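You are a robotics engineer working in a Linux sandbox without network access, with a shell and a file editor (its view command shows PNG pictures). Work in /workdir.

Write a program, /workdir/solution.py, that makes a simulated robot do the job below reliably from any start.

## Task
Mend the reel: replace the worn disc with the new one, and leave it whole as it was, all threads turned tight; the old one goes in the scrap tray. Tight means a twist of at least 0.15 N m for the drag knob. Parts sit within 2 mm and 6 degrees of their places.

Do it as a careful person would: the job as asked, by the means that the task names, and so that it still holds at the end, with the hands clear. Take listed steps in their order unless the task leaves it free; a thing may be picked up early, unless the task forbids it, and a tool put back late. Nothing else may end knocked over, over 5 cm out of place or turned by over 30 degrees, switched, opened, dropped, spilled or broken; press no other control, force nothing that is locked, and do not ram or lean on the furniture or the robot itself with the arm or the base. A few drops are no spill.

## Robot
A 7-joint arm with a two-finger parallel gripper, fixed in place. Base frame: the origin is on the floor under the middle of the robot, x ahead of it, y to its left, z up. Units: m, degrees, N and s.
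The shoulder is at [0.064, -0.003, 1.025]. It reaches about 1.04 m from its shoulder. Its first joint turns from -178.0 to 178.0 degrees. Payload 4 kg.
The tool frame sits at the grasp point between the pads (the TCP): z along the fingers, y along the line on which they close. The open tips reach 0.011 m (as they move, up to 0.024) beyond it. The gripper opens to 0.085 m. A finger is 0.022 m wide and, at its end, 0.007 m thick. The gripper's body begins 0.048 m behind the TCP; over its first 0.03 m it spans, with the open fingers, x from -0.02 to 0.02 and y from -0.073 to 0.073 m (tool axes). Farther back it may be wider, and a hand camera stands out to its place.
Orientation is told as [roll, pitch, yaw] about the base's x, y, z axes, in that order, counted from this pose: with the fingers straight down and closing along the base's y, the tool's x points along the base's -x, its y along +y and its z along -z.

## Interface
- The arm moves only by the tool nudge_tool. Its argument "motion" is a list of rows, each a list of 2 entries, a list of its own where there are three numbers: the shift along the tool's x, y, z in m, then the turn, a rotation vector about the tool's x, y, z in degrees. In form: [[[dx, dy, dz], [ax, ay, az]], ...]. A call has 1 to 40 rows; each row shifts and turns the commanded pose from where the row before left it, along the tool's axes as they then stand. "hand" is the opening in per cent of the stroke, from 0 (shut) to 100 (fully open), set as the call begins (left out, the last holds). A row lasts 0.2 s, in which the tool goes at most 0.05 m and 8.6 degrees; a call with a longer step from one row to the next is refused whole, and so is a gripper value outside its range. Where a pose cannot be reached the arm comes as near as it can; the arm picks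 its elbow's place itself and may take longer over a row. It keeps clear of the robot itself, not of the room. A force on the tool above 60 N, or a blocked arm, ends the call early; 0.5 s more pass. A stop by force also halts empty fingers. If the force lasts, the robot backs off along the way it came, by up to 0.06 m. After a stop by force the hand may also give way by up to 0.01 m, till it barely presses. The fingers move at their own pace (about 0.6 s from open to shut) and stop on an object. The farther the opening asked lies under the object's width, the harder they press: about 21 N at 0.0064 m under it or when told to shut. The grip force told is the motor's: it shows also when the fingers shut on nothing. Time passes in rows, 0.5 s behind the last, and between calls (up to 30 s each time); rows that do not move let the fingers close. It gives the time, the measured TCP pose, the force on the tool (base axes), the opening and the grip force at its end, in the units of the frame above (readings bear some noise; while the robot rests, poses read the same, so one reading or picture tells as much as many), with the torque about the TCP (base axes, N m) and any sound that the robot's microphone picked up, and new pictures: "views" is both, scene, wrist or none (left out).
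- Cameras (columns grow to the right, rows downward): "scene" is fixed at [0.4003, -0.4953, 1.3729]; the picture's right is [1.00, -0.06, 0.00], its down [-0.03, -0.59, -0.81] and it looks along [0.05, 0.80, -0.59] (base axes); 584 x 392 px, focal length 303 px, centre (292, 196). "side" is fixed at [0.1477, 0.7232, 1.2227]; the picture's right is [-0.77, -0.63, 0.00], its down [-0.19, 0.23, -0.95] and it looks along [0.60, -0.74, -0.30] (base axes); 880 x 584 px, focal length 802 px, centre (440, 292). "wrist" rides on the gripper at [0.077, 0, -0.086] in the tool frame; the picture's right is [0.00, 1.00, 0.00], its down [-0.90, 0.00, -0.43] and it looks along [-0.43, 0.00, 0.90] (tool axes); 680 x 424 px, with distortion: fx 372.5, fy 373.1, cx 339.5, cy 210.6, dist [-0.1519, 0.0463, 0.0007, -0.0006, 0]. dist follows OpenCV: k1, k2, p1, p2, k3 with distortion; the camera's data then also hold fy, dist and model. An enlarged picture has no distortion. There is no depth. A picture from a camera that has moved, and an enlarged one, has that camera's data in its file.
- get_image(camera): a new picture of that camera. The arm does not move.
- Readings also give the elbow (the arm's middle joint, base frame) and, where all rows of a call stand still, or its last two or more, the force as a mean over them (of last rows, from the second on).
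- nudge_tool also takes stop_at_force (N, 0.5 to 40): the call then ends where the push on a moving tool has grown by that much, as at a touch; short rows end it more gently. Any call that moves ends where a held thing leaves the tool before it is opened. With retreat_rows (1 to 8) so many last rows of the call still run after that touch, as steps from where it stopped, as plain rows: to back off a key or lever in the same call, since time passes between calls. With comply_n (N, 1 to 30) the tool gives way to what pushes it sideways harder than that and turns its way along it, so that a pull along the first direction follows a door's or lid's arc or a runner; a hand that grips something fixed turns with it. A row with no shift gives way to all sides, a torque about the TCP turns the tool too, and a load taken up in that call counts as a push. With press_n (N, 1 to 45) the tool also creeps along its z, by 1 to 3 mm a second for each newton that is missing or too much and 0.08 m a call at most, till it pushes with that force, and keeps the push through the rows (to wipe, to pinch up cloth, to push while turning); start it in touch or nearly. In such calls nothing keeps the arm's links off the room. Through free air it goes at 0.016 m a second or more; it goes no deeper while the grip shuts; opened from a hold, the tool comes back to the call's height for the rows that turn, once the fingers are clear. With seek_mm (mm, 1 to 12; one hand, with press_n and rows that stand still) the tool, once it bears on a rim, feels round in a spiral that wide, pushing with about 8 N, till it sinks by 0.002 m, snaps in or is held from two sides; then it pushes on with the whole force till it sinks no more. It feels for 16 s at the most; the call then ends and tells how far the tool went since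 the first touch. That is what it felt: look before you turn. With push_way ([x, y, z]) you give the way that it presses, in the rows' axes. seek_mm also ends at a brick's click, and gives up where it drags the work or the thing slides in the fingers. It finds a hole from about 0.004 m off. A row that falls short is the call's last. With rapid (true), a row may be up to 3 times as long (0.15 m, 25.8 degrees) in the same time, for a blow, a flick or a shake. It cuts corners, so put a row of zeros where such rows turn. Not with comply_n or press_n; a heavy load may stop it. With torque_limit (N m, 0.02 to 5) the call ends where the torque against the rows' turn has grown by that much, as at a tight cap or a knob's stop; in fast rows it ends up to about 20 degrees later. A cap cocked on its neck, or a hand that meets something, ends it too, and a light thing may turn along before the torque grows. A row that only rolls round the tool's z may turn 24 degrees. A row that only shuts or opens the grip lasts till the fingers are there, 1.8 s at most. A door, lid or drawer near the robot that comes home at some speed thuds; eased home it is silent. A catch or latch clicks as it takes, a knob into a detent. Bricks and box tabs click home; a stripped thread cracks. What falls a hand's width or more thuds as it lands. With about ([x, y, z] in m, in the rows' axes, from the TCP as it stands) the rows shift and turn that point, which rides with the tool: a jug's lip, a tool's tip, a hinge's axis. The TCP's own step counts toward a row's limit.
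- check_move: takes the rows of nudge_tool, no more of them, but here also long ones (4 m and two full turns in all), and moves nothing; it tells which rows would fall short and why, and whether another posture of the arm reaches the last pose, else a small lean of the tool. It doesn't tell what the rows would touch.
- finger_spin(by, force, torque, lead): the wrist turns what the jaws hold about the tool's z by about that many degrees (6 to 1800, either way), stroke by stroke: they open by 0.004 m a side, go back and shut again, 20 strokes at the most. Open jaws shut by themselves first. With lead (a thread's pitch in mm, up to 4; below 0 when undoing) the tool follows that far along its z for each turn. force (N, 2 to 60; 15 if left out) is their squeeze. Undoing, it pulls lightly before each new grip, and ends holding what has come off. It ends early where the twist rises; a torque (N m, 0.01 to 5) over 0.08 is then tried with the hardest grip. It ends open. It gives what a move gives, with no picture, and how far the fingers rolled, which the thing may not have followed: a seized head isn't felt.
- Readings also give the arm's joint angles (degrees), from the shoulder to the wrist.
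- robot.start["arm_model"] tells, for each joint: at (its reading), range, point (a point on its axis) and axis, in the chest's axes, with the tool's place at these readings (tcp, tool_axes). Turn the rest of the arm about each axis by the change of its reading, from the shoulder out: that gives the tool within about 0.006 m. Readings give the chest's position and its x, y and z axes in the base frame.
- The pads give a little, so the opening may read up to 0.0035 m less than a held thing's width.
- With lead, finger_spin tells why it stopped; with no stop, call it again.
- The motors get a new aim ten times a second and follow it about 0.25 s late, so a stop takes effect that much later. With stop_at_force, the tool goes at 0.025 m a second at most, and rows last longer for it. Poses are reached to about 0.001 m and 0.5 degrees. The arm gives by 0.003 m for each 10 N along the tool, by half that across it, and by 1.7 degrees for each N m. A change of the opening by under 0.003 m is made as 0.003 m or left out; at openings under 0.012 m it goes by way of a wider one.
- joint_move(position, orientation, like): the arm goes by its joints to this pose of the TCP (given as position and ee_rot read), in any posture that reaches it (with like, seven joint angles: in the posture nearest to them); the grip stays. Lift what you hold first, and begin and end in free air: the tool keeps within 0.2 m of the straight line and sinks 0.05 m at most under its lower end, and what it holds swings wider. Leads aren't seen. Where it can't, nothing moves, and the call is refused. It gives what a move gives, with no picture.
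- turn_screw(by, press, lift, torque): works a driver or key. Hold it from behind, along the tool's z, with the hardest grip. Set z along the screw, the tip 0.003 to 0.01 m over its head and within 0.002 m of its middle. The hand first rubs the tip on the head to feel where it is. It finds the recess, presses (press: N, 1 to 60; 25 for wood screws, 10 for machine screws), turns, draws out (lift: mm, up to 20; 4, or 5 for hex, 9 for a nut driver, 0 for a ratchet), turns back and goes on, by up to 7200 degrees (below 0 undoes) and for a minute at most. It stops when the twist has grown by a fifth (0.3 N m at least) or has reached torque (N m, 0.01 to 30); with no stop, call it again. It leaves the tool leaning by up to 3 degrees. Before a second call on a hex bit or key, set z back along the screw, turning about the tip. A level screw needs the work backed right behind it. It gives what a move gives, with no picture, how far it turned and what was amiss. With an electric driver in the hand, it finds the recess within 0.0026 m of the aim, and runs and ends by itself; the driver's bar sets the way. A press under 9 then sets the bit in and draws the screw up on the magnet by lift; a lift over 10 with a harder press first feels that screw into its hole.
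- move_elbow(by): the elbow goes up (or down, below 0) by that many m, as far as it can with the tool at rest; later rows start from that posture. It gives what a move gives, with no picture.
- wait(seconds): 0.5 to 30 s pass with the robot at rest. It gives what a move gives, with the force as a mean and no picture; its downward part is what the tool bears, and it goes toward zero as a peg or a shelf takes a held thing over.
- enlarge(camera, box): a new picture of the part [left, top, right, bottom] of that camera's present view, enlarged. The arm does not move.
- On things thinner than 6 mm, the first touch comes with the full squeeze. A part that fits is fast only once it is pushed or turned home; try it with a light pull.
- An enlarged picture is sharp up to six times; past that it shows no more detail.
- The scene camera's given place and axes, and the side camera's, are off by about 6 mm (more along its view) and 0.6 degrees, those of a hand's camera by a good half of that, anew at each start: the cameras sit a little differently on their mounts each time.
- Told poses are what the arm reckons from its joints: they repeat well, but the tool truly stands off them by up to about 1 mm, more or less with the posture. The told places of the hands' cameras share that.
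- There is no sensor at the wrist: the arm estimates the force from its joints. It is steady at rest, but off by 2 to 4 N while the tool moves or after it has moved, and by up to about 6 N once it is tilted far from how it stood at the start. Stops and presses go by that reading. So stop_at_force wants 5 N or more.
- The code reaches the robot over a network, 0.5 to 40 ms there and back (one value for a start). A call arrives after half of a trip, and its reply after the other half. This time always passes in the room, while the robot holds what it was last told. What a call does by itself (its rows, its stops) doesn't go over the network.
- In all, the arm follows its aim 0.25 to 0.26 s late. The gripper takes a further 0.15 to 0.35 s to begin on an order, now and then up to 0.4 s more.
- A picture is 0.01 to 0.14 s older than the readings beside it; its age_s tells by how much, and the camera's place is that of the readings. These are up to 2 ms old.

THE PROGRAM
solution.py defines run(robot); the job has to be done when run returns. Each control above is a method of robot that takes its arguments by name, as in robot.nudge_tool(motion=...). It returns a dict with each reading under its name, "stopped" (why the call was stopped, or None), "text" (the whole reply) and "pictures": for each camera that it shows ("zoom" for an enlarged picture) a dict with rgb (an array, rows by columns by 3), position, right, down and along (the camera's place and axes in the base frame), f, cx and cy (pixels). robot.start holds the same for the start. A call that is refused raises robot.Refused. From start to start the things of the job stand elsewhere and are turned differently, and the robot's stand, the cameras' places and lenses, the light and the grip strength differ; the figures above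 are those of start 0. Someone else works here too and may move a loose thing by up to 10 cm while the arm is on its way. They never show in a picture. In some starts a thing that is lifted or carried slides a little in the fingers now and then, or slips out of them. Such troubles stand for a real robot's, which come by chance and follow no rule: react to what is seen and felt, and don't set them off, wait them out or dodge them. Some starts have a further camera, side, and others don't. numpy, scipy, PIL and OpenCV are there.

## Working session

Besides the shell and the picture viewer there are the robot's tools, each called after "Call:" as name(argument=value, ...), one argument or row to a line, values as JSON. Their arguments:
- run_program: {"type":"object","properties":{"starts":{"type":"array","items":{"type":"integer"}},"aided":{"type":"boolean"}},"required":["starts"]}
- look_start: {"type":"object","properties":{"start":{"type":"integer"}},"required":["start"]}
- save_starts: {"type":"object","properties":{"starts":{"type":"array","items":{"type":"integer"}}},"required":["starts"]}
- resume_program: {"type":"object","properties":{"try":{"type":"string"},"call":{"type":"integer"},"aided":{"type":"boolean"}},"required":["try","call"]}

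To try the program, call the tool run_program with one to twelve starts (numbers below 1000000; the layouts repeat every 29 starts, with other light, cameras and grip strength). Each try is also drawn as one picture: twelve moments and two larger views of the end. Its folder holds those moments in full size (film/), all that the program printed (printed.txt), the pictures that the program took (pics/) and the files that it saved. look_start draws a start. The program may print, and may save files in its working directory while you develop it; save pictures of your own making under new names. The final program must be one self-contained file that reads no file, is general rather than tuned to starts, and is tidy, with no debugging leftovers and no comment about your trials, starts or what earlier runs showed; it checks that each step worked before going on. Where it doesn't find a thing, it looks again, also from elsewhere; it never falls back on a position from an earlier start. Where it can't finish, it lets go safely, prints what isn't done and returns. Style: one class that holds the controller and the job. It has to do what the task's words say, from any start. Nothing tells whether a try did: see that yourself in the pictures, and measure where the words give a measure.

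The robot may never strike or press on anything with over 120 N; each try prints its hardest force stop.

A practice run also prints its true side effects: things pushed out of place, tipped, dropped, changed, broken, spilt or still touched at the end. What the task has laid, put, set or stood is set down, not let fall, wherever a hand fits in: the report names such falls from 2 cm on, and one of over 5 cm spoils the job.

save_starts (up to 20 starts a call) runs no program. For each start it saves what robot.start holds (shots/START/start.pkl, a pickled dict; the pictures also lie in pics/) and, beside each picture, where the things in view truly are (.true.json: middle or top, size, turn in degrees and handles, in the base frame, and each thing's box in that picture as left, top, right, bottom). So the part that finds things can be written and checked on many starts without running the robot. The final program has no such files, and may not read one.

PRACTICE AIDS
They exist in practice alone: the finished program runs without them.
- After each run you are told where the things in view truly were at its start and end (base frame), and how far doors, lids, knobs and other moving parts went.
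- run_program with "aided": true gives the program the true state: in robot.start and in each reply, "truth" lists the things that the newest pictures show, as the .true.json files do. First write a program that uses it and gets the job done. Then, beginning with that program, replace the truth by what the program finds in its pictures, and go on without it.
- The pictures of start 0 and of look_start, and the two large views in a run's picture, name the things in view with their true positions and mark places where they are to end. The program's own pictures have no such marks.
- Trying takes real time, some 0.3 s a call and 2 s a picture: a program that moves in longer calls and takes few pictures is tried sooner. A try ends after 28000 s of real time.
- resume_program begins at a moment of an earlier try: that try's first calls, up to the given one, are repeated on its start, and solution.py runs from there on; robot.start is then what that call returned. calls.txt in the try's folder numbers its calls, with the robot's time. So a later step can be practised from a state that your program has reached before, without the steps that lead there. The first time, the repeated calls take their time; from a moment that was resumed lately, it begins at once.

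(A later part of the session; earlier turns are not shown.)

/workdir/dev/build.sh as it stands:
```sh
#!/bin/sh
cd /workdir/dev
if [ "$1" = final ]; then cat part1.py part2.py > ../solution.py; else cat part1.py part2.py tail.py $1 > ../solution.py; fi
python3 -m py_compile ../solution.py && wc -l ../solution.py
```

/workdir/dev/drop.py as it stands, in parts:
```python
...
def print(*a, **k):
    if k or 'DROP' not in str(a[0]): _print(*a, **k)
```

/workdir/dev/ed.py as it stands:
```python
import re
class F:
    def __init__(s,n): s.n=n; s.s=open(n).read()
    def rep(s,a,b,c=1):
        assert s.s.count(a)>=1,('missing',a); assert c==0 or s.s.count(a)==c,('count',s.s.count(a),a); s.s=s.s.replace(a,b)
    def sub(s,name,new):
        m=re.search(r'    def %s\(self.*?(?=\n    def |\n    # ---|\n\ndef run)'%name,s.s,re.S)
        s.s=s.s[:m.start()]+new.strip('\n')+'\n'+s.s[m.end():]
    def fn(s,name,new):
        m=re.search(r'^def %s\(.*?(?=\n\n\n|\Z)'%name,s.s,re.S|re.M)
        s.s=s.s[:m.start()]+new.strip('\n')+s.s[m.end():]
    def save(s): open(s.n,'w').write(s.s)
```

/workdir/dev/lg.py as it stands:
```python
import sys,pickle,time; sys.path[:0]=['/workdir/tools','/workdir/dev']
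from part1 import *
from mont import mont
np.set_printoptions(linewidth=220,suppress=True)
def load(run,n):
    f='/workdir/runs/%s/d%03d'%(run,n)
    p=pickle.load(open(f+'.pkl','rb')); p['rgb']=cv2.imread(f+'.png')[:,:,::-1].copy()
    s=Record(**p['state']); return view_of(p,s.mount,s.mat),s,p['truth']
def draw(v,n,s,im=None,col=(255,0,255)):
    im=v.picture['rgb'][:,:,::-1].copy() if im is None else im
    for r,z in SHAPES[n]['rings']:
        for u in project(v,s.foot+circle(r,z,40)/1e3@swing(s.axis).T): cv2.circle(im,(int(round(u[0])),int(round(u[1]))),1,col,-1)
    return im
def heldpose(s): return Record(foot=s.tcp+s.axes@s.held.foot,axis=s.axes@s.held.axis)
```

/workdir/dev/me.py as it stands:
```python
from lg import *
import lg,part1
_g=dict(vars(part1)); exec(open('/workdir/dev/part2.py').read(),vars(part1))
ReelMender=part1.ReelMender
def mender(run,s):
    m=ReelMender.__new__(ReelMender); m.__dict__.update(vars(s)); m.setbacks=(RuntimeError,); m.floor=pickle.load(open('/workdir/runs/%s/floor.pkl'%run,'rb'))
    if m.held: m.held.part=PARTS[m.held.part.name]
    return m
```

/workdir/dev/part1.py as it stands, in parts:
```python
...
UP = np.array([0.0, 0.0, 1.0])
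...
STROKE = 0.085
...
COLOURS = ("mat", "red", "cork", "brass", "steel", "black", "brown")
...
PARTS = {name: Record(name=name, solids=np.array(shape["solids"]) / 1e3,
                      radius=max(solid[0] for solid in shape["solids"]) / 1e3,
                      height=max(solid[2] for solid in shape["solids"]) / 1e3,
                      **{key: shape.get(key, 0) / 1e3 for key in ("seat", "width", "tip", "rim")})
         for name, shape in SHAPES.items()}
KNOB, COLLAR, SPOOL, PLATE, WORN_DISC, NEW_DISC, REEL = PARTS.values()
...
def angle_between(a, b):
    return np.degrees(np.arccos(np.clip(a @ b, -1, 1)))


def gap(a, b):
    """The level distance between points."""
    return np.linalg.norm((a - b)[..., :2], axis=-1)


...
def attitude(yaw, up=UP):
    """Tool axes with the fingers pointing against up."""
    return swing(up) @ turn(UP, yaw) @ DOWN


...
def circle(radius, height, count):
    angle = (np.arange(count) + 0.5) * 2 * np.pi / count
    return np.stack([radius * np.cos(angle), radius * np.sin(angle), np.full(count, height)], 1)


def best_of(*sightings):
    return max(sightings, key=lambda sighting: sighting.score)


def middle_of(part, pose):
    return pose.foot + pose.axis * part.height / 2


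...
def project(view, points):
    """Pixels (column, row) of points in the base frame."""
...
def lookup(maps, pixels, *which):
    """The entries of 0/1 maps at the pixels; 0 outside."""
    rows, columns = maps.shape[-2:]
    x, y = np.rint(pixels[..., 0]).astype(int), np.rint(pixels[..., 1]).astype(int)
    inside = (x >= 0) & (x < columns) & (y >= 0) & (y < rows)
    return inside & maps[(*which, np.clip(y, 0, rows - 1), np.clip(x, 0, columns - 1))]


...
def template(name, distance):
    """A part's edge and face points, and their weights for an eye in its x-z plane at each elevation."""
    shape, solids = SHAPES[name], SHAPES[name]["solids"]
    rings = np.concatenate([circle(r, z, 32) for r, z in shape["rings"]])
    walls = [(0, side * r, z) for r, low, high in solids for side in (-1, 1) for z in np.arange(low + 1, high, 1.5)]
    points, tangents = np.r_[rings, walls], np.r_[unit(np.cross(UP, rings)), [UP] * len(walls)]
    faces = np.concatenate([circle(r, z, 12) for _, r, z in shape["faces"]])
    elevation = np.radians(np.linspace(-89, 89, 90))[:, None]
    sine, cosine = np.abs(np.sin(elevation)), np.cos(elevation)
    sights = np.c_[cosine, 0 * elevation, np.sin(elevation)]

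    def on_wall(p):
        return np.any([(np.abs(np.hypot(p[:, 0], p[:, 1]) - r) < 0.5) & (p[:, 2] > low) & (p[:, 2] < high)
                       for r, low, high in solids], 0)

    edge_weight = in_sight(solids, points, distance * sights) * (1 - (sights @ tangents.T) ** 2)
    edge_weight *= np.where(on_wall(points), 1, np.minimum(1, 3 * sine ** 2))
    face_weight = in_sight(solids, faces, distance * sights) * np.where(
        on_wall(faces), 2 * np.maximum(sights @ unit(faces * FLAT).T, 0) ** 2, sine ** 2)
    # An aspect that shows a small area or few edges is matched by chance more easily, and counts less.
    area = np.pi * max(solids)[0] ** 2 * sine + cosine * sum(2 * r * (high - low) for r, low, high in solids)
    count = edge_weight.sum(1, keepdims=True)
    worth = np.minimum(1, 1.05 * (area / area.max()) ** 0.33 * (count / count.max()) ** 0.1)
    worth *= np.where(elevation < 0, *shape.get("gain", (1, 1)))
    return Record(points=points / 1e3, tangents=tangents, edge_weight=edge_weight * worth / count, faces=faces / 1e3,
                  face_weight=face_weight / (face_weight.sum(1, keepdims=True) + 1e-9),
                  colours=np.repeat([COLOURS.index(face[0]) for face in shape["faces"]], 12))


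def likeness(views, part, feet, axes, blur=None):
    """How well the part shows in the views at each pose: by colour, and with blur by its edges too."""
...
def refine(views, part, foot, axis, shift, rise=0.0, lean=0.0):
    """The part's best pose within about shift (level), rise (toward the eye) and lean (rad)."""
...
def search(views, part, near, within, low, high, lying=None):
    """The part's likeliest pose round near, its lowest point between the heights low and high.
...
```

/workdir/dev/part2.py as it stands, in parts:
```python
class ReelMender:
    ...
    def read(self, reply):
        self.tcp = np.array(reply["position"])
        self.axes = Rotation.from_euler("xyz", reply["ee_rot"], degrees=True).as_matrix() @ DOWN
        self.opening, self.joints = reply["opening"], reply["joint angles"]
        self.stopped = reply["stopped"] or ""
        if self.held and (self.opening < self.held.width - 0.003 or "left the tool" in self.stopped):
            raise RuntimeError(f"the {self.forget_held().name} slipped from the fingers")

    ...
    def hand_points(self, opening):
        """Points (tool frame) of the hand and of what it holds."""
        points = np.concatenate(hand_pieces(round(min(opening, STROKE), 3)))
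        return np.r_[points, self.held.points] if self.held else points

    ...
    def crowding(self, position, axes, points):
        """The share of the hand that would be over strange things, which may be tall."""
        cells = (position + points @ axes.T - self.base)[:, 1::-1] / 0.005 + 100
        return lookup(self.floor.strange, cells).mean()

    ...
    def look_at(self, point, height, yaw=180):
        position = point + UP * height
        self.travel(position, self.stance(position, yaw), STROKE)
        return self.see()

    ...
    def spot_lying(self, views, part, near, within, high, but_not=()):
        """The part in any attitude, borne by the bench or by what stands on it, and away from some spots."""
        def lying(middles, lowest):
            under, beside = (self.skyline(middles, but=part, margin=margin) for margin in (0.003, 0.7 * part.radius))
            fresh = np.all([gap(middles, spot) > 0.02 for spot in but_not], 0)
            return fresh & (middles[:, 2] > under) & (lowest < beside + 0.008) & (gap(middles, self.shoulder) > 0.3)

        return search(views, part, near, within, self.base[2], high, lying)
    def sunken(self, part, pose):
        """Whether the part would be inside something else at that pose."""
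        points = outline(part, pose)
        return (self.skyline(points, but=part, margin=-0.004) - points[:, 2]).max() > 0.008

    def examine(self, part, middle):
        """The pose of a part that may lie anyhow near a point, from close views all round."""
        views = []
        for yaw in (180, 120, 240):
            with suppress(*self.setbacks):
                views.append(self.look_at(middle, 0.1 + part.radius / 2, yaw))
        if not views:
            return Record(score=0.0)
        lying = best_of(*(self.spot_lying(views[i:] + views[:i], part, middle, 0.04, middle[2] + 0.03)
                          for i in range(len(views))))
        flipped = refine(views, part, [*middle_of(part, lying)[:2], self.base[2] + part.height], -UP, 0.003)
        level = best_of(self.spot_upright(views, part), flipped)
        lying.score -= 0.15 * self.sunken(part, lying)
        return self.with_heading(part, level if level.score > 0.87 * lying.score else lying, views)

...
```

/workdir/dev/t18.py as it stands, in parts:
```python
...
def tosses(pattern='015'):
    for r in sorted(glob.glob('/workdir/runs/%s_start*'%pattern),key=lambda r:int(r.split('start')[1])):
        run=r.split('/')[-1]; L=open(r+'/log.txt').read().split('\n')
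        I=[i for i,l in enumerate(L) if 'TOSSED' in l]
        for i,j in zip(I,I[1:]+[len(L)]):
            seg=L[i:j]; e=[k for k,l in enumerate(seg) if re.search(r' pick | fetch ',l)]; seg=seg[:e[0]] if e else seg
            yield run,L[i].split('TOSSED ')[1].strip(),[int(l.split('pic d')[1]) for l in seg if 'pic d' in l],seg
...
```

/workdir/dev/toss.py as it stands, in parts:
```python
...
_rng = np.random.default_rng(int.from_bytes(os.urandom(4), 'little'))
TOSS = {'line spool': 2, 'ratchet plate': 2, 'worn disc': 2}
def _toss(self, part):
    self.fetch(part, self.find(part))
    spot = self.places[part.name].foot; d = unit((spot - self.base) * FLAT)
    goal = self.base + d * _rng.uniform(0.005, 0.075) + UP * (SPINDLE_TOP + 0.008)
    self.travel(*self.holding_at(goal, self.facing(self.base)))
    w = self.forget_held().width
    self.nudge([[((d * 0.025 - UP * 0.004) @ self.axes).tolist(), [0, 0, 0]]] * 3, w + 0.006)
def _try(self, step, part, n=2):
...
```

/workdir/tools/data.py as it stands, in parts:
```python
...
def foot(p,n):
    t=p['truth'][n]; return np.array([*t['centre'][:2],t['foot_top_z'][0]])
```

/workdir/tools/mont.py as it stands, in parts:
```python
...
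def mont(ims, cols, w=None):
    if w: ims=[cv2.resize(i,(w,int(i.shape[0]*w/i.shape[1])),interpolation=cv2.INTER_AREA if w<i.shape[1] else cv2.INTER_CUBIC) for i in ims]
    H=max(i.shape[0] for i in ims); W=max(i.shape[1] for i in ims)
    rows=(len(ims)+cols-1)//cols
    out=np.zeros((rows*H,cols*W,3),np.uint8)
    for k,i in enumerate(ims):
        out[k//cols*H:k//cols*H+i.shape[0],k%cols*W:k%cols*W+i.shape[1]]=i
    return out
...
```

View /workdir/view/a.png

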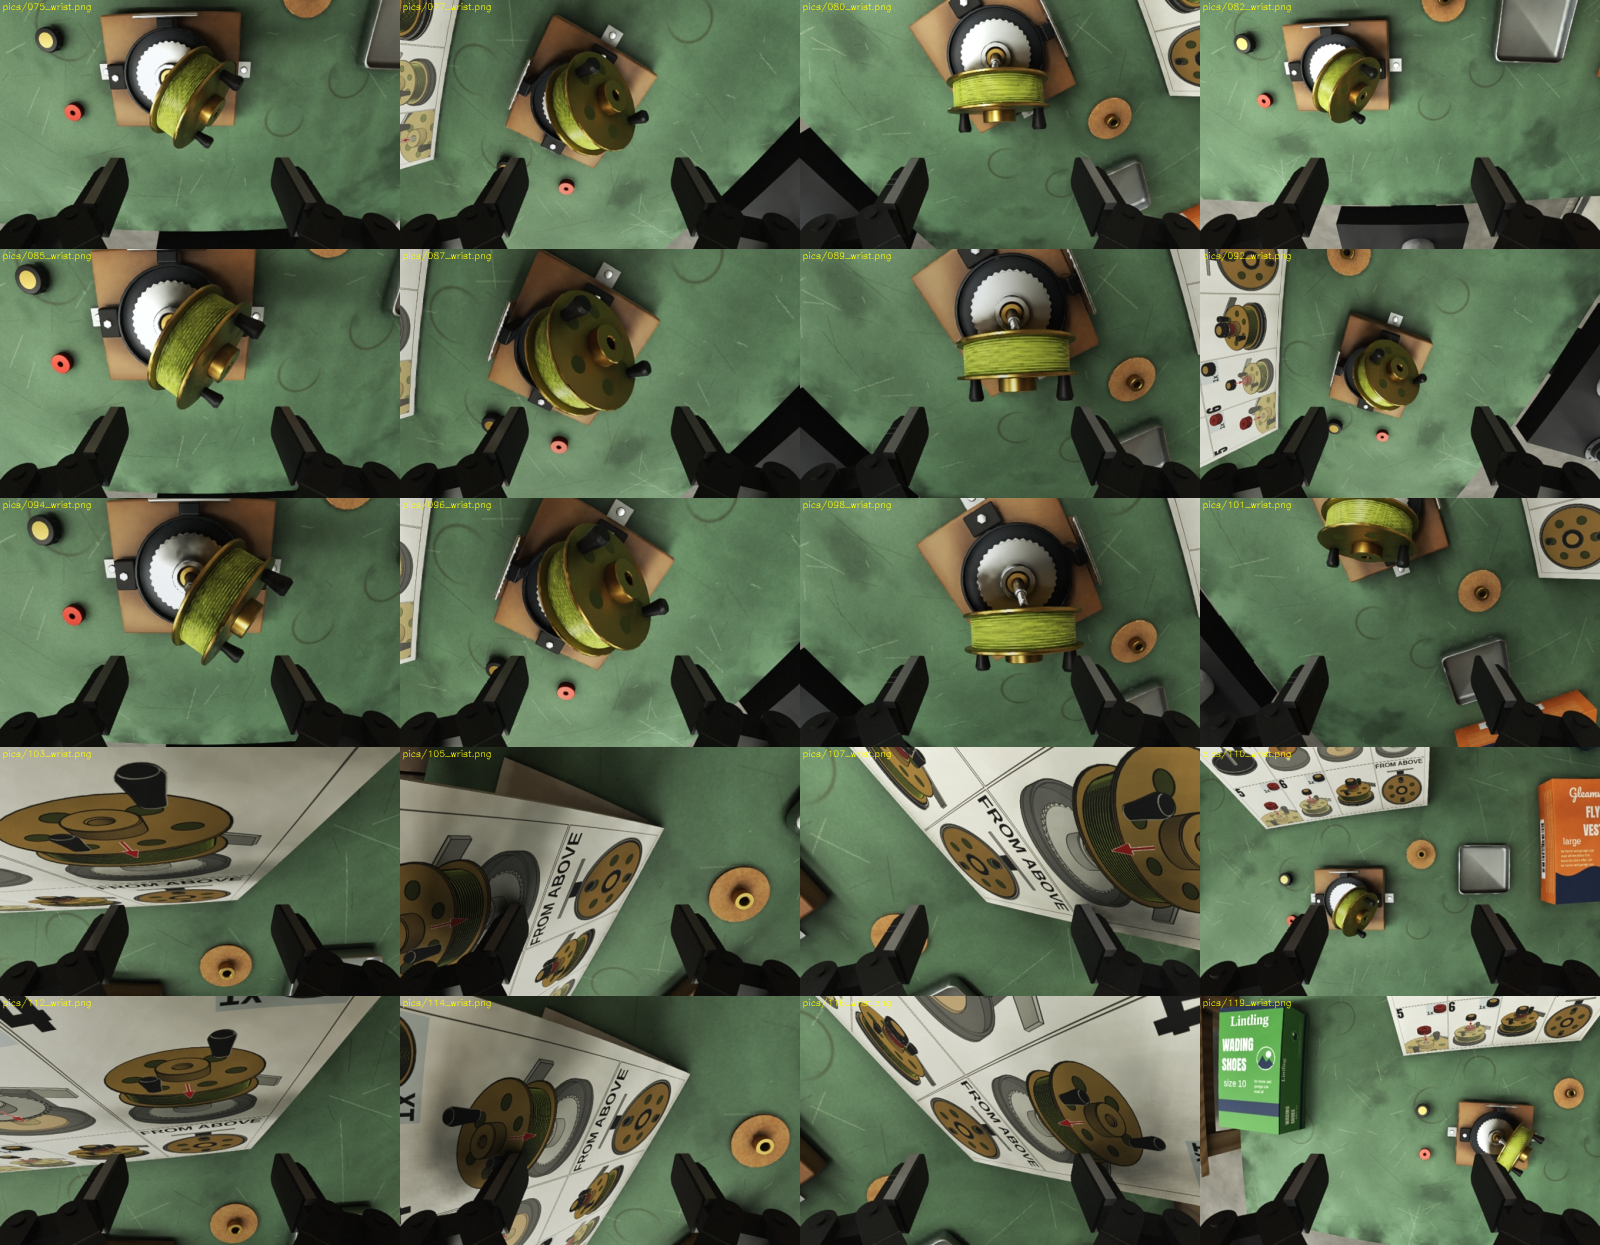

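```bash
cd /workdir/dev; cp part1.py part1_v14.py; cp part2.py part2_v14.py; cp ../solution.py solution_v14_12of12.py; python3 - <<'E'
from ed import *
f=F('part1.py')
f.rep("(area / area.max()) ** 0.33","(area / min(area.max(), 5000)) ** 0.33")
f.save()
f=F('part2.py')
f.rep('''            fresh = np.all([gap(middles, spot) > 0.02 for spot in but_not], 0)
            return fresh & (middles[:, 2] > under) & (lowest < beside + 0.008) & (gap(middles, self.shoulder) > 0.3)
''','''            around = project(views[0], middles[:, None] + circle(part.radius + 0.025, 0, 8))
            on_mat = lookup(views[0].colours, around, COLOURS.index("mat")).mean(1) >= 0.5
            fresh = np.all([gap(middles, spot) > 0.02 for spot in but_not], 0)
            return fresh & (middles[:, 2] > under) & (lowest < beside + 0.008) & (on_mat | (beside > self.base[2]))
''')
f.rep('''        views = []
        for yaw in (180, 120, 240):
            with suppress(*self.setbacks):
                views.append(self.look_at(middle, 0.1 + part.radius / 2, yaw))
''','''        views, height = [], 0.1 + part.radius / 2
        for yaw in (180, 120, 240, 75, 285):
            if len(views) < 3 and self.crowding(middle, attitude(yaw), self.hand_points(STROKE)) < 0.05:
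                with suppress(*self.setbacks):
                    views.append(self.look_at(middle, height, yaw))
''')
f.rep('''        return lookup(self.floor.strange, cells).mean()''','''        return lookup(self.floor.strange, cells).mean() if self.floor else 0.0''')
f.save()
E
cat > t30.py <<'E'
from t18 import *
# every examine of a part: score and pose against the truth
want=sys.argv[1]; k0=int(sys.argv[2]); K=int(sys.argv[3])
for run,name,ns,seg in (list(tosses('015'))+list(tosses('016')))[k0::K]:
    if name!=want: continue
    ex=[k for k,l in enumerate(seg) if '= examine' in l]; st=[k for k,l in enumerate(seg) if re.search(r'[^=] examine ',l)]
    for a,b in list(zip(st,ex))[:4]:
        ns=[int(l.split('pic d')[1]) for l in seg[a:b] if 'pic d' in l]
        if len(ns)<3: continue
        V=[load(run,n) for n in ns]; s=V[-1][1]; m=mender(run,s); part=PARTS[name]; m.failed=[]
        m.floor.strange&=np.cumsum(m.floor.room>0,0)>0
        mid=np.array(eval(re.search(r'examine .*? (\[.*?\])',seg[a]).group(1)))/1e3
        cr=[round(m.crowding(mid,attitude(y),m.hand_points(STROKE)),2) for y in (180,120,240,75,285)]
        it=iter([x[0] for x in V[-3:]]); m.look_at=lambda *a: next(it)
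        p=m.examine(part,mid); T=[x[2][name] for x in V if name in x[2]]
        old=re.search(r' s(-?[\d.]+)',seg[b]).group(1)
        if not hasattr(p,'foot'): print(run,'skipped',np.round(mid*1e3),old); continue
        print(run,'old',old,'s%.2f tilt%.0f'%(p.score,angle_between(p.axis,UP)),np.round(middle_of(part,p)*1e3),'TRUE',(T[-1]['centre'],T[-1]['tilt']) if T else '',max(cr) and [float(c) for c in cr],flush=True)
E
(OMP_NUM_THREADS=1 timeout 570 python3 t30.py 'line spool' 0 2 > /tmp/a0.txt 2>&1 & OMP_NUM_THREADS=1 timeout 570 python3 t30.py 'line spool' 1 2 > /tmp/a1.txt 2>&1; wait); cat /tmp/a0.txt /tmp/a1.txt | cut -c1-200 | sort -s -k1,1
```

```text
015_start10 old 0.01 s0.59 tilt18 [538. 152. 767.] TRUE ([0.536, 0.152, 0.771], 19) 0.0
015_start10 old 0.00 s0.03 tilt180 [714. -38. 752.] TRUE ([0.536, 0.152, 0.771], 19) 0.0
015_start10 skipped [872. 143. 768.] 0.19
015_start10 old 0.06 s0.20 tilt180 [662. 150. 752.] TRUE ([0.536, 0.152, 0.771], 19) 0.0
015_start11 old 0.00 s0.05 tilt180 [660. -93. 752.] TRUE ([0.338, -0.13, 0.756], 0) 0.0
015_start11 old 0.69 s0.69 tilt0 [ 340. -129.  752.] TRUE ([0.338, -0.13, 0.756], 0) 0.0
015_start12 old 0.69 s0.69 tilt22 [553. 103. 770.] TRUE ([0.551, 0.102, 0.774], 23) 0.0
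015_start12 old 0.65 s0.70 tilt157 [ 641. -105.  762.] TRUE ([0.643, -0.106, 0.757], 156) 0.0
015_start13 old 0.66 s0.70 tilt156 [575. 418. 762.] TRUE ([0.574, 0.42, 0.757], 156) 0.0
015_start14 old 0.09 s0.20 tilt180 [610. 205. 752.] TRUE ([0.831, -0.083, 0.027], 0) 0.0
015_start14 skipped [841. 386. 761.] 0.21
015_start14 skipped [822.  48. 780.] 0.31
015_start14 old 0.11 s0.32 tilt180 [612. 200. 752.] TRUE ([0.831, -0.083, 0.027], 0) 0.0
015_start14 old 0.76 s0.76 tilt18 [490. 145. 768.] TRUE ([0.489, 0.145, 0.772], 19) 0.0
015_start15 old 0.08 s0.25 tilt180 [565. 153. 753.] TRUE ([0.49, -0.476, 0.757], 156) 0.0
015_start15 skipped [807. 377. 737.] 0.13
015_start15 skipped [804.  19. 780.] 0.25
015_start15 old 0.65 s0.69 tilt156 [ 492. -475.  764.] TRUE ([0.49, -0.476, 0.757], 156) 0.0
015_start8 old 0.65 s0.69 tilt156 [421. 156. 763.] TRUE ([0.419, 0.155, 0.757], 156) 0.0
015_start9 old 0.07 s0.08 tilt180 [585. 103. 753.] TRUE ([0.527, -0.313, 0.78], 90) 0.0
015_start9 old 0.07 s0.21 tilt180 [566. 104. 753.] TRUE ([0.527, -0.313, 0.78], 90) 0.0
015_start9 skipped [786. -95. 778.] 0.21
015_start9 skipped [785.  11. 791.] 0.00
015_start9 old 0.08 s0.29 tilt180 [562. 100. 753.] TRUE ([0.659, 0.018, 0.785], 43) 0.0
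015_start9 old 0.07 s0.17 tilt180 [553.  97. 753.] TRUE ([0.659, 0.018, 0.785], 43) 0.0
015_start9 old 0.73 s0.73 tilt42 [657.  22. 782.] TRUE ([0.659, 0.018, 0.785], 43) [0.05, 0.0, 0.01, 0.0, 0.0]
016_start0 old 0.29 s0.29 tilt0 [488.  62. 752.] TRUE ([0.488, 0.064, 0.757], 180) 0.0
016_start0 old 0.64 s0.66 tilt179 [489.  63. 762.] TRUE ([0.488, 0.064, 0.757], 180) 0.0
016_start0 old 0.70 s0.70 tilt0 [397. 111. 752.] TRUE ([0.396, 0.111, 0.756], 0) 0.0
016_start1 old 0.60 s0.65 tilt155 [316. 261. 761.] TRUE ([0.316, 0.263, 0.757], 156) 0.0
016_start1 old 0.62 s0.66 tilt156 [586. 446. 762.] TRUE ([0.586, 0.447, 0.757], 156) 0.0
016_start2 old 0.21 s0.31 tilt180 [662. 148. 750.] TRUE ([0.427, 0.463, 0.78], 90) [0.04, 0.0, 0.0, 0.0, 0.0]
016_start2 skipped [836. 349. 778.] 0.11
016_start2 skipped [821.  35. 779.] 0.24
016_start2 skipped [848. 150. 766.] 0.17
016_start2 old 0.63 s0.67 tilt158 [638. -91. 761.] TRUE ([0.638, -0.09, 0.757], 160) 0.0
016_start3 old 0.68 s0.72 tilt174 [485. 362. 761.] TRUE ([0.485, 0.362, 0.756], 180) 0.0
016_start3 old 0.72 s0.72 tilt0 [586. 416. 752.] TRUE ([0.585, 0.417, 0.756], 0) 0.0
016_start4 old 0.74 s0.74 tilt0 [731. 464. 752.] TRUE ([0.731, 0.464, 0.756], 0) 0.0
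016_start4 old 0.33 s0.26 tilt180 [714. 101. 752.] TRUE ([0.854, 0.427, 0.78], 90) 0.0
016_start4 old 0.13 s0.13 tilt180 [705. 103. 752.] TRUE ([0.854, 0.427, 0.78], 90) 0.0
016_start4 old 0.21 s0.26 tilt180 [712.  99. 752.] TRUE ([0.854, 0.427, 0.78], 90) 0.0
016_start5 old 0.19 s0.29 tilt180 [662. 199. 752.] TRUE ([0.857, 0.058, 0.757], 156) 0.0
016_start5 old 0.29 s0.30 tilt180 [662. 198. 752.] TRUE ([0.857, 0.058, 0.757], 156) 0.0
016_start5 skipped [895. 312. 764.] 0.16
016_start5 skipped [861.  43. 758.] 0.59
016_start5 old 0.74 s0.74 tilt18 [673. -78. 767.] TRUE ([0.671, -0.077, 0.772], 19) 0.0
016_start6 old 0.37 s0.34 tilt118 [585. 117. 783.] TRUE ([0.579, 0.119, 0.785], 76) 0.0
016_start6 old 0.02 s0.02 tilt180 [747. -79. 752.] TRUE ([0.579, 0.119, 0.785], 76) 0.0
016_start6 old 0.25 s0.26 tilt180 [712.  98. 752.] TRUE ([0.579, 0.119, 0.785], 76) 0.0
016_start6 skipped [969. -52. 713.] 0.25
016_start7 old 0.19 s0.03 tilt180 [668. -67. 752.] TRUE ([0.424, 0.089, 0.027], 0) 0.0
016_start7 skipped [896.  98. 791.] 0.23
016_start7 skipped [881.  -8. 757.] 0.22
016_start7 old 0.03 s0.03 tilt180 [664. -73. 752.] TRUE ([0.424, 0.089, 0.027], 0) 0.0
```

```bash
cd /workdir/dev; python3 - <<'E'
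from ed import *
f=F('part2.py')
f.rep('''        views, height = [], 0.1 + part.radius / 2
        for yaw in (180, 120, 240, 75, 285):
            if len(views) < 3 and self.crowding(middle, attitude(yaw), self.hand_points(STROKE)) < 0.05:
                with suppress(*self.setbacks):
                    views.append(self.look_at(middle, height, yaw))
''','''        views, hand = [], self.hand_points(STROKE)
        for yaw in sorted((180, 120, 240, 75, 285), key=lambda yaw: self.crowding(middle, attitude(yaw), hand))[:3]:
            with suppress(*self.setbacks):
                views.append(self.look_at(middle, 0.1 + part.radius / 2, yaw))
''')
f.save()
E
cat > t31.py <<'E'
from me import *
import json,glob
part=SPOOL; ims=[]
def show(m,views,mid):
    for k in range(3):
        t0=time.time(); p=m.spot_lying(views[k:]+views[:k],part,mid,0.04,mid[2]+0.03)
        print('  s%.2f t%.0f'%(p.score,angle_between(p.axis,UP)),np.round(middle_of(part,p)*1e3),'sunk',m.sunken(part,p),[round(float(likeness([v],part,p.foot[None],p.axis[None],0.0003)[0]),2) for v in views],'col',[round(float(likeness([v],part,p.foot[None],p.axis[None])[0]),2) for v in views],'%.1fs'%(time.time()-t0),flush=True)
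        if k==0 or p.score>b.score: b=p
    for v in views:
        u=project(v,middle_of(part,b)); ims.append(cv2.resize(cv2.getRectSubPix(draw(v,part.name,b),(300,300),(float(u[0]),float(u[1]))),(450,450),interpolation=cv2.INTER_CUBIC))
run='016_start6'; L=open('/workdir/runs/%s/log.txt'%run).read()
ns=[int(l.split('pic d')[1]) for l in L.split('\n') if any('#%d pic'%c in l for c in (124,126,128))]
V=[load(run,n) for n in ns]; m=mender(run,V[-1][1]); show(m,[x[0] for x in V],np.array([.58,.12,.785]))
run='016_start2'
import re
seg=open('/workdir/runs/%s/log.txt'%run).read().split('\n'); i=[k for k,l in enumerate(seg) if '= examine' in l and 'tilt9' in l or '= examine' in l and 'tilt8' in l][0]; print(seg[i])
ns=[int(l.split('pic d')[1]) for l in seg[:i] if 'pic d' in l][-3:]
V=[load(run,n) for n in ns]; m=mender(run,V[-1][1]); show(m,[x[0] for x in V],np.array([.427,.463,.78]))
cv2.imwrite('/workdir/view/a.png',mont(ims,3))
E
python3 t31.py
```

```text
  s0.54 t76 [584. 121. 784.] sunk False [0.61, 0.46, 0.55] col [0.97, 1.0, 0.96] 3.7s
  s0.47 t77 [580. 123. 777.] sunk True [0.53, 0.38, 0.51] col [0.97, 0.99, 0.98] 3.7s
  s0.32 t93 [594. 122. 774.] sunk True [0.33, 0.3, 0.33] col [0.72, 0.98, 0.72] 3.9s
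 423.1     = examine foot[655.0, 151.6, 772.9] tilt180.0 s0.21 h131 TRUE [0.427, 0.463, 0.78] z[0.714, 0.846] tilt90 yaw-50.0
  s0.00 t0 [427. 463. 750.] sunk False [-0.0, 0.0, 0.0] col [0.0, 0.0, 0.0] 0.0s
  s0.00 t0 [427. 463. 750.] sunk False [-0.0, 0.0, 0.0] col [0.0, 0.0, 0.0] 0.0s
  s0.00 t0 [427. 463. 750.] sunk False [-0.0, 0.0, 0.0] col [0.0, 0.0, 0.0] 0.0s
```

View /workdir/view/a.png

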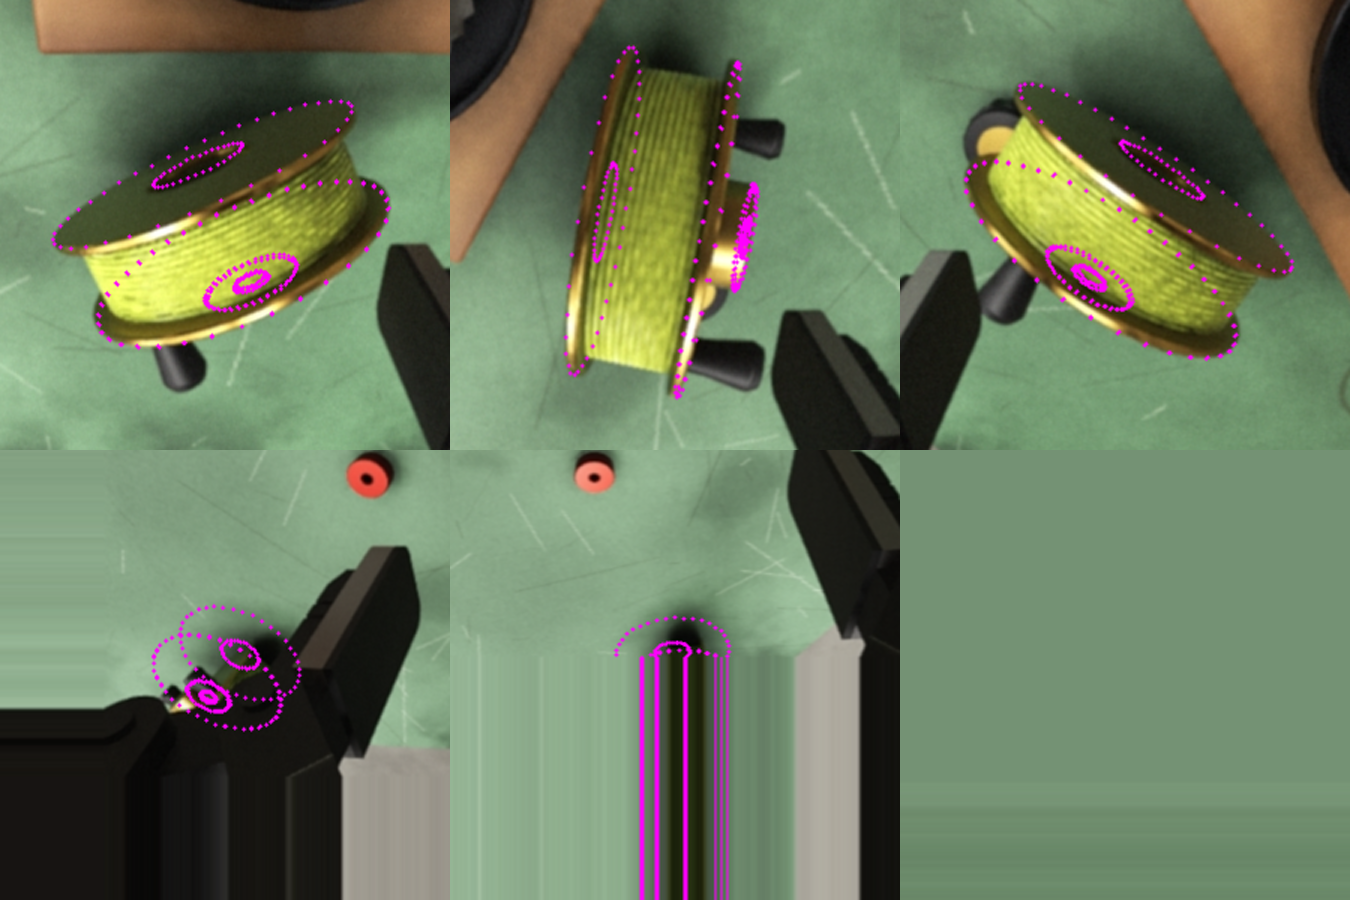

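```bash
cd /workdir/dev; python3 - <<'E'
from ed import *
f=F('part2.py')
f.rep('''        flipped = refine(views''','''        lying = best_of(lying, refine(views, part, lying.foot, lying.axis, 0.003, 0.005, 0.08))
        flipped = refine(views''')
f.save()
f=F('toss.py')
f.rep("TOSS = {'line spool': 2, 'ratchet plate': 2, 'worn disc': 2}","TOSS = {'drag knob': 1, 'drag collar': 1, 'line spool': 2, 'ratchet plate': 1, 'worn disc': 1}")
f.rep("_rng.uniform(0.005, 0.075)","_rng.uniform(0.0, 0.06)")
f.rep("d * 0.025 - UP * 0.004","d * 0.012 - UP * 0.002")
f.save()
E
./build.sh toss.py
```

```text
1309 ../solution.py
```

Call:
run_program(
  starts=[16,17,18,19,20,21,22,23],
  aided=true,
)

```text
start 16: the program ran to its end; ended at 1240 s after 426 calls; force stops 0; side effects: none; picture: runs/020_start16/film.png
truly, at the start (base frame, m): new disc middle [0.647, 0.065, 0.739], turned 65.0 degrees; ratchet plate middle [0.61, 0.25, 0.778], turned -90.0 degrees; line spool middle [0.61, 0.25, 0.804], turned -90.0 degrees; drag collar middle [0.61, 0.25, 0.828], turned -90.0 degrees; drag knob middle [0.61, 0.25, 0.843], turned -90.0 degrees; worn disc middle [0.61, 0.25, 0.775], turned -90.0 degrees; scrap tray top [0.68, -0.08, 0.734], turned -90.0 degrees; scrap tray middle [0.68, -0.08, 0.741], turned -90.0 degrees
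truly, at the end (base frame, m): new disc middle [0.647, 0.065, 0.739], turned 65.0 degrees; ratchet plate middle [0.483, 0.243, 0.738], turned -16.0 degrees; line spool middle [0.422, 0.452, 0.756], turned 172.0 degrees; drag collar middle [0.475, 0.347, 0.736], turned 172.0 degrees; drag knob middle [0.55, 0.411, 0.739], turned -86.0 degrees; worn disc middle [0.556, 0.118, 0.739], turned -41.0 degrees; scrap tray top [0.68, -0.08, 0.734], turned -90.0 degrees; leaflet middle [0.858, 0.328, 0.863], turned -92.0 degrees; scrap tray middle [0.68, -0.08, 0.741], turned -90.0 degrees
ok drag knob t356 tilts [(180, 180), (87, 87), (0, 0)]
ok drag collar t734 tilts [(90, 90), (91, 90), (0, 180)]
ok line spool t1102 tilts [(70, 71), (0, 0)]
ok line spool t1163 tilts [(156, 156), (0, 0)]
ok ratchet plate t1203 tilts [(0, 0)]
ok worn disc t1240 tilts [(0, 0)]

start 17: the program ran to its end; ended at 1268 s after 384 calls; force stops 0; side effects: none; picture: runs/020_start17/film.png
truly, at the start (base frame, m): new disc middle [0.625, 0.035, 0.739], turned 14.0 degrees; line spool middle [0.56, 0.2, 0.804], turned -90.0 degrees; drag collar middle [0.56, 0.2, 0.828], turned -90.0 degrees; drag knob middle [0.56, 0.2, 0.843], turned -90.0 degrees; scrap tray top [0.63, -0.13, 0.734], turned -90.0 degrees; scrap tray middle [0.63, -0.13, 0.741], turned -90.0 degrees
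truly, at the end (base frame, m): new disc middle [0.625, 0.035, 0.739], turned 14.0 degrees; ratchet plate middle [0.509, 0.257, 0.769], turned 148.0 degrees; line spool middle [0.417, 0.444, 0.756], turned -128.0 degrees; drag collar middle [0.65, 0.039, 0.74], turned -44.0 degrees; drag knob middle [0.529, 0.38, 0.739], turned -109.0 degrees; worn disc middle [0.698, 0.159, 0.739], turned -85.0 degrees; scrap tray top [0.63, -0.13, 0.734], turned -90.0 degrees; leaflet middle [0.916, 0.206, 0.863], turned -79.0 degrees; scrap tray middle [0.63, -0.13, 0.741], turned -90.0 degrees
ok drag knob t340 tilts [(87, 87), (0, 0)]
ok drag collar t375 tilts [(0, 180)]
ok line spool t484 tilts [(156, 156), (0, 0)]
ok line spool t576 tilts [(172, 180), (0, 0)]
  sb the ratchet plate is nowhere to be seen
  sb the fingers missed the ratchet plate
FAILED ratchet plate t1183 tilts [(0, 175)]
ok worn disc t1268 tilts [(4, 0), (0, 0)]

start 18: the program ran to its end; ended at 887 s after 298 calls; force stops 0; side effects: none; picture: runs/020_start18/film.png
truly, at the start (base frame, m): new disc middle [0.546, -0.088, 0.739], turned 168.0 degrees; ratchet plate middle [0.61, 0.1, 0.778], turned -90.0 degrees; line spool middle [0.61, 0.1, 0.804], turned -90.0 degrees; drag collar middle [0.61, 0.1, 0.828], turned -90.0 degrees; drag knob middle [0.61, 0.1, 0.843], turned -90.0 degrees; scrap tray top [0.68, -0.23, 0.734], turned -90.0 degrees
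truly, at the end (base frame, m): 
ok drag knob t374 tilts [(176, 180), (86, 87), (0, 0)]
ok drag collar t408 tilts [(0, None)]
ok line spool t686 tilts [(73, None), (0, None)]
ok line spool t723 tilts [(0, None)]
ok ratchet plate t810 tilts [(21, None), (0, None)]
ok worn disc t887 tilts [(1, None), (0, None)]

start 19: the program ran to its end; ended at 1254 s after 371 calls; force stops 0; side effects: none; picture: runs/020_start19/film.png
truly, at the start (base frame, m): new disc middle [0.507, -0.07, 0.739], turned -154.0 degrees; ratchet plate middle [0.66, 0.15, 0.778], turned -90.0 degrees; line spool middle [0.66, 0.15, 0.804], turned -90.0 degrees; drag collar middle [0.66, 0.15, 0.828], turned -90.0 degrees; drag knob middle [0.66, 0.15, 0.843], turned -90.0 degrees; scrap tray top [0.73, -0.18, 0.734], turned -90.0 degrees
truly, at the end (base frame, m): 
ok drag knob t291 tilts [(0, 0)]
ok drag collar t362 tilts [(90, 90), (0, None)]
ok line spool t397 tilts [(0, None)]
ok line spool t464 tilts [(152, None), (0, None)]
  sb the ratchet plate is nowhere to be seen
ok ratchet plate t1167 tilts [(54, None), (0, None)]
ok worn disc t1254 tilts [(16, None), (0, None)]

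start 20: the program ran to its end; ended at 1246 s after 415 calls; force stops 0; side effects: none; picture: runs/020_start20/film.png
truly, at the start (base frame, m): new disc middle [0.525, -0.125, 0.739], turned 157.0 degrees; ratchet plate middle [0.61, 0.1, 0.778], turned -90.0 degrees; line spool middle [0.61, 0.1, 0.804], turned -90.0 degrees; drag collar middle [0.61, 0.1, 0.828], turned -90.0 degrees; drag knob middle [0.61, 0.1, 0.843], turned -90.0 degrees; scrap tray top [0.68, -0.23, 0.734], turned -90.0 degrees; scrap tray middle [0.68, -0.23, 0.741], turned -90.0 degrees
truly, at the end (base frame, m): new disc middle [0.525, -0.125, 0.739], turned 157.0 degrees; ratchet plate middle [0.636, 0.141, 0.783], turned -3.0 degrees; line spool middle [0.462, 0.185, 0.756], turned -55.0 degrees; drag collar middle [0.579, 0.281, 0.736], turned 46.0 degrees; drag knob middle [0.65, -0.07, 0.739], turned -4.0 degrees; worn disc middle [0.61, 0.1, 0.775], turned -90.0 degrees; scrap tray top [0.68, -0.23, 0.734], turned -90.0 degrees; leaflet middle [0.906, -0.031, 0.863], turned -98.0 degrees; scrap tray middle [0.68, -0.23, 0.741], turned -90.0 degrees
ok drag knob t411 tilts [(1, 0), (2, 0), (86, 87), (0, 0)]
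ok drag collar t487 tilts [(90, 90), (0, 0)]
ok line spool t567 tilts [(15, 15), (0, 0)]
ok line spool t616 tilts [(0, 0)]
  sb the ratchet plate is nowhere to be seen
  sb the ratchet plate is nowhere to be seen
FAILED ratchet plate t1211 tilts []
  sb the fingers met something on the way to the worn disc
  sb the fingers met something on the way to the worn disc
  sb the fingers met something on the way to the worn disc
FAILED plain worn disc

start 21: the program ran to its end; ended at 2895 s after 984 calls; force stops 0; side effects: fr knob on the floor; picture: runs/020_start21/film.png
truly, at the start (base frame, m): new disc middle [0.697, 0.025, 0.739], turned -7.0 degrees; line spool middle [0.71, 0.2, 0.804], turned -90.0 degrees; drag collar middle [0.71, 0.2, 0.828], turned -90.0 degrees; drag knob middle [0.71, 0.2, 0.843], turned -90.0 degrees; scrap tray top [0.78, -0.13, 0.734], turned -90.0 degrees
truly, at the end (base frame, m): new disc middle [0.697, 0.025, 0.739], turned -7.0 degrees; ratchet plate middle [0.569, 0.26, 0.738], turned -80.0 degrees; line spool middle [0.588, 0.375, 0.756], turned -156.0 degrees; drag collar middle [0.672, 0.148, 0.773], turned -33.0 degrees; drag knob middle [-0.975, 1.792, 0.017], turned 33.0 degrees; worn disc middle [0.551, 0.13, 0.739], turned -94.0 degrees; scrap tray top [0.78, -0.13, 0.734], turned -90.0 degrees; scrap tray middle [0.78, -0.13, 0.741], turned -90.0 degrees
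  sb the drag knob is nowhere to be seen
  sb the drag knob is nowhere to be seen
FAILED drag knob t809 tilts []
  sb the hand cannot get at the drag collar
  sb the hand cannot get at the drag collar
FAILED drag collar t2107 tilts [(90, 90), (89, 90), (90, 90), (91, 90), (90, 90), (90, 90), (89, 90), (89, 90
ok line spool t2307 tilts [(156, 156), (0, 0)]
ok line spool t2607 tilts [(70, 70), (0, 0)]
ok ratchet plate t2786 tilts [(30, 30), (0, 0)]
ok worn disc t2895 tilts [(150, 30), (0, 0), (0, 0)]

start 22: the program ran to its end; ended at 778 s after 278 calls; force stops 0; side effects: none; picture: runs/020_start22/film.png
truly, at the start (base frame, m): new disc middle [0.593, -0.083, 0.739], turned 129.0 degrees; ratchet plate middle [0.61, 0.1, 0.778], turned -90.0 degrees; line spool middle [0.61, 0.1, 0.804], turned -90.0 degrees; drag collar middle [0.61, 0.1, 0.828], turned -90.0 degrees; drag knob middle [0.61, 0.1, 0.843], turned -90.0 degrees; worn disc middle [0.61, 0.1, 0.775], turned -90.0 degrees; scrap tray top [0.68, -0.23, 0.734], turned -90.0 degrees
truly, at the end (base frame, m): new disc middle [0.593, -0.083, 0.739], turned 129.0 degrees; ratchet plate middle [0.488, 0.114, 0.738], turned -94.0 degrees; line spool middle [0.707, -0.059, 0.756], turned 45.0 degrees; drag collar middle [0.727, 0.298, 0.736], turned 103.0 degrees; drag knob middle [0.564, 0.272, 0.739], turned 117.0 degrees; worn disc middle [0.636, 0.253, 0.739], turned -72.0 degrees; scrap tray top [0.678, -0.232, 0.734], turned -89.0 degrees; leaflet middle [0.941, 0.146, 0.863], turned -93.0 degrees
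  sb the fingers missed the drag knob
ok drag knob t386 tilts [(86, 87), (0, 0)]
ok drag collar t430 tilts [(0, 180)]
ok line spool t569 tilts [(173, 177), (156, 156), (0, 0)]
  sb the line spool slipped from the fingers
  sb the line spool slipped from the fingers
FAILED toss
ok ratchet plate t632 tilts [(0, 0)]
ok worn disc t778 tilts [(175, 175), (174, 175), (176, 176), (0, 0)]

start 23: the program ran to its end; ended at 679 s after 239 calls; force stops 0; side effects: none; picture: runs/020_start23/film.png
truly, at the start (base frame, m): new disc middle [0.617, 0.097, 0.739], turned -19.0 degrees; ratchet plate middle [0.61, 0.25, 0.778], turned -90.0 degrees; line spool middle [0.61, 0.25, 0.804], turned -90.0 degrees; drag collar middle [0.61, 0.25, 0.828], turned -90.0 degrees; drag knob middle [0.61, 0.25, 0.843], turned -90.0 degrees; worn disc middle [0.61, 0.25, 0.775], turned -90.0 degrees; scrap tray top [0.68, -0.08, 0.734], turned -90.0 degrees
truly, at the end (base frame, m): new disc middle [0.617, 0.097, 0.739], turned -19.0 degrees; ratchet plate middle [0.495, 0.228, 0.738], turned -65.0 degrees; line spool middle [0.326, 0.164, 0.756], turned -3.0 degrees; drag collar middle [0.459, 0.3, 0.736], turned -34.0 degrees; drag knob middle [0.56, 0.421, 0.739], turned -50.0 degrees; worn disc middle [0.52, 0.11, 0.739], turned -92.0 degrees; scrap tray top [0.68, -0.08, 0.734], turned -90.0 degrees; scrap tray middle [0.68, -0.08, 0.741], turned -90.0 degrees; leaflet middle [0.877, 0.357, 0.863], turned -89.0 degrees
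  sb the fingers missed the drag knob
ok drag knob t390 tilts [(174, 180), (87, 87), (0, 0)]
ok drag collar t462 tilts [(1, 0), (0, 0)]
ok line spool t511 tilts [(0, 0)]
ok line spool t551 tilts [(0, 0)]
ok ratchet plate t602 tilts [(0, 0)]
ok worn disc t678 tilts [(1, 0), (0, 0)]
```

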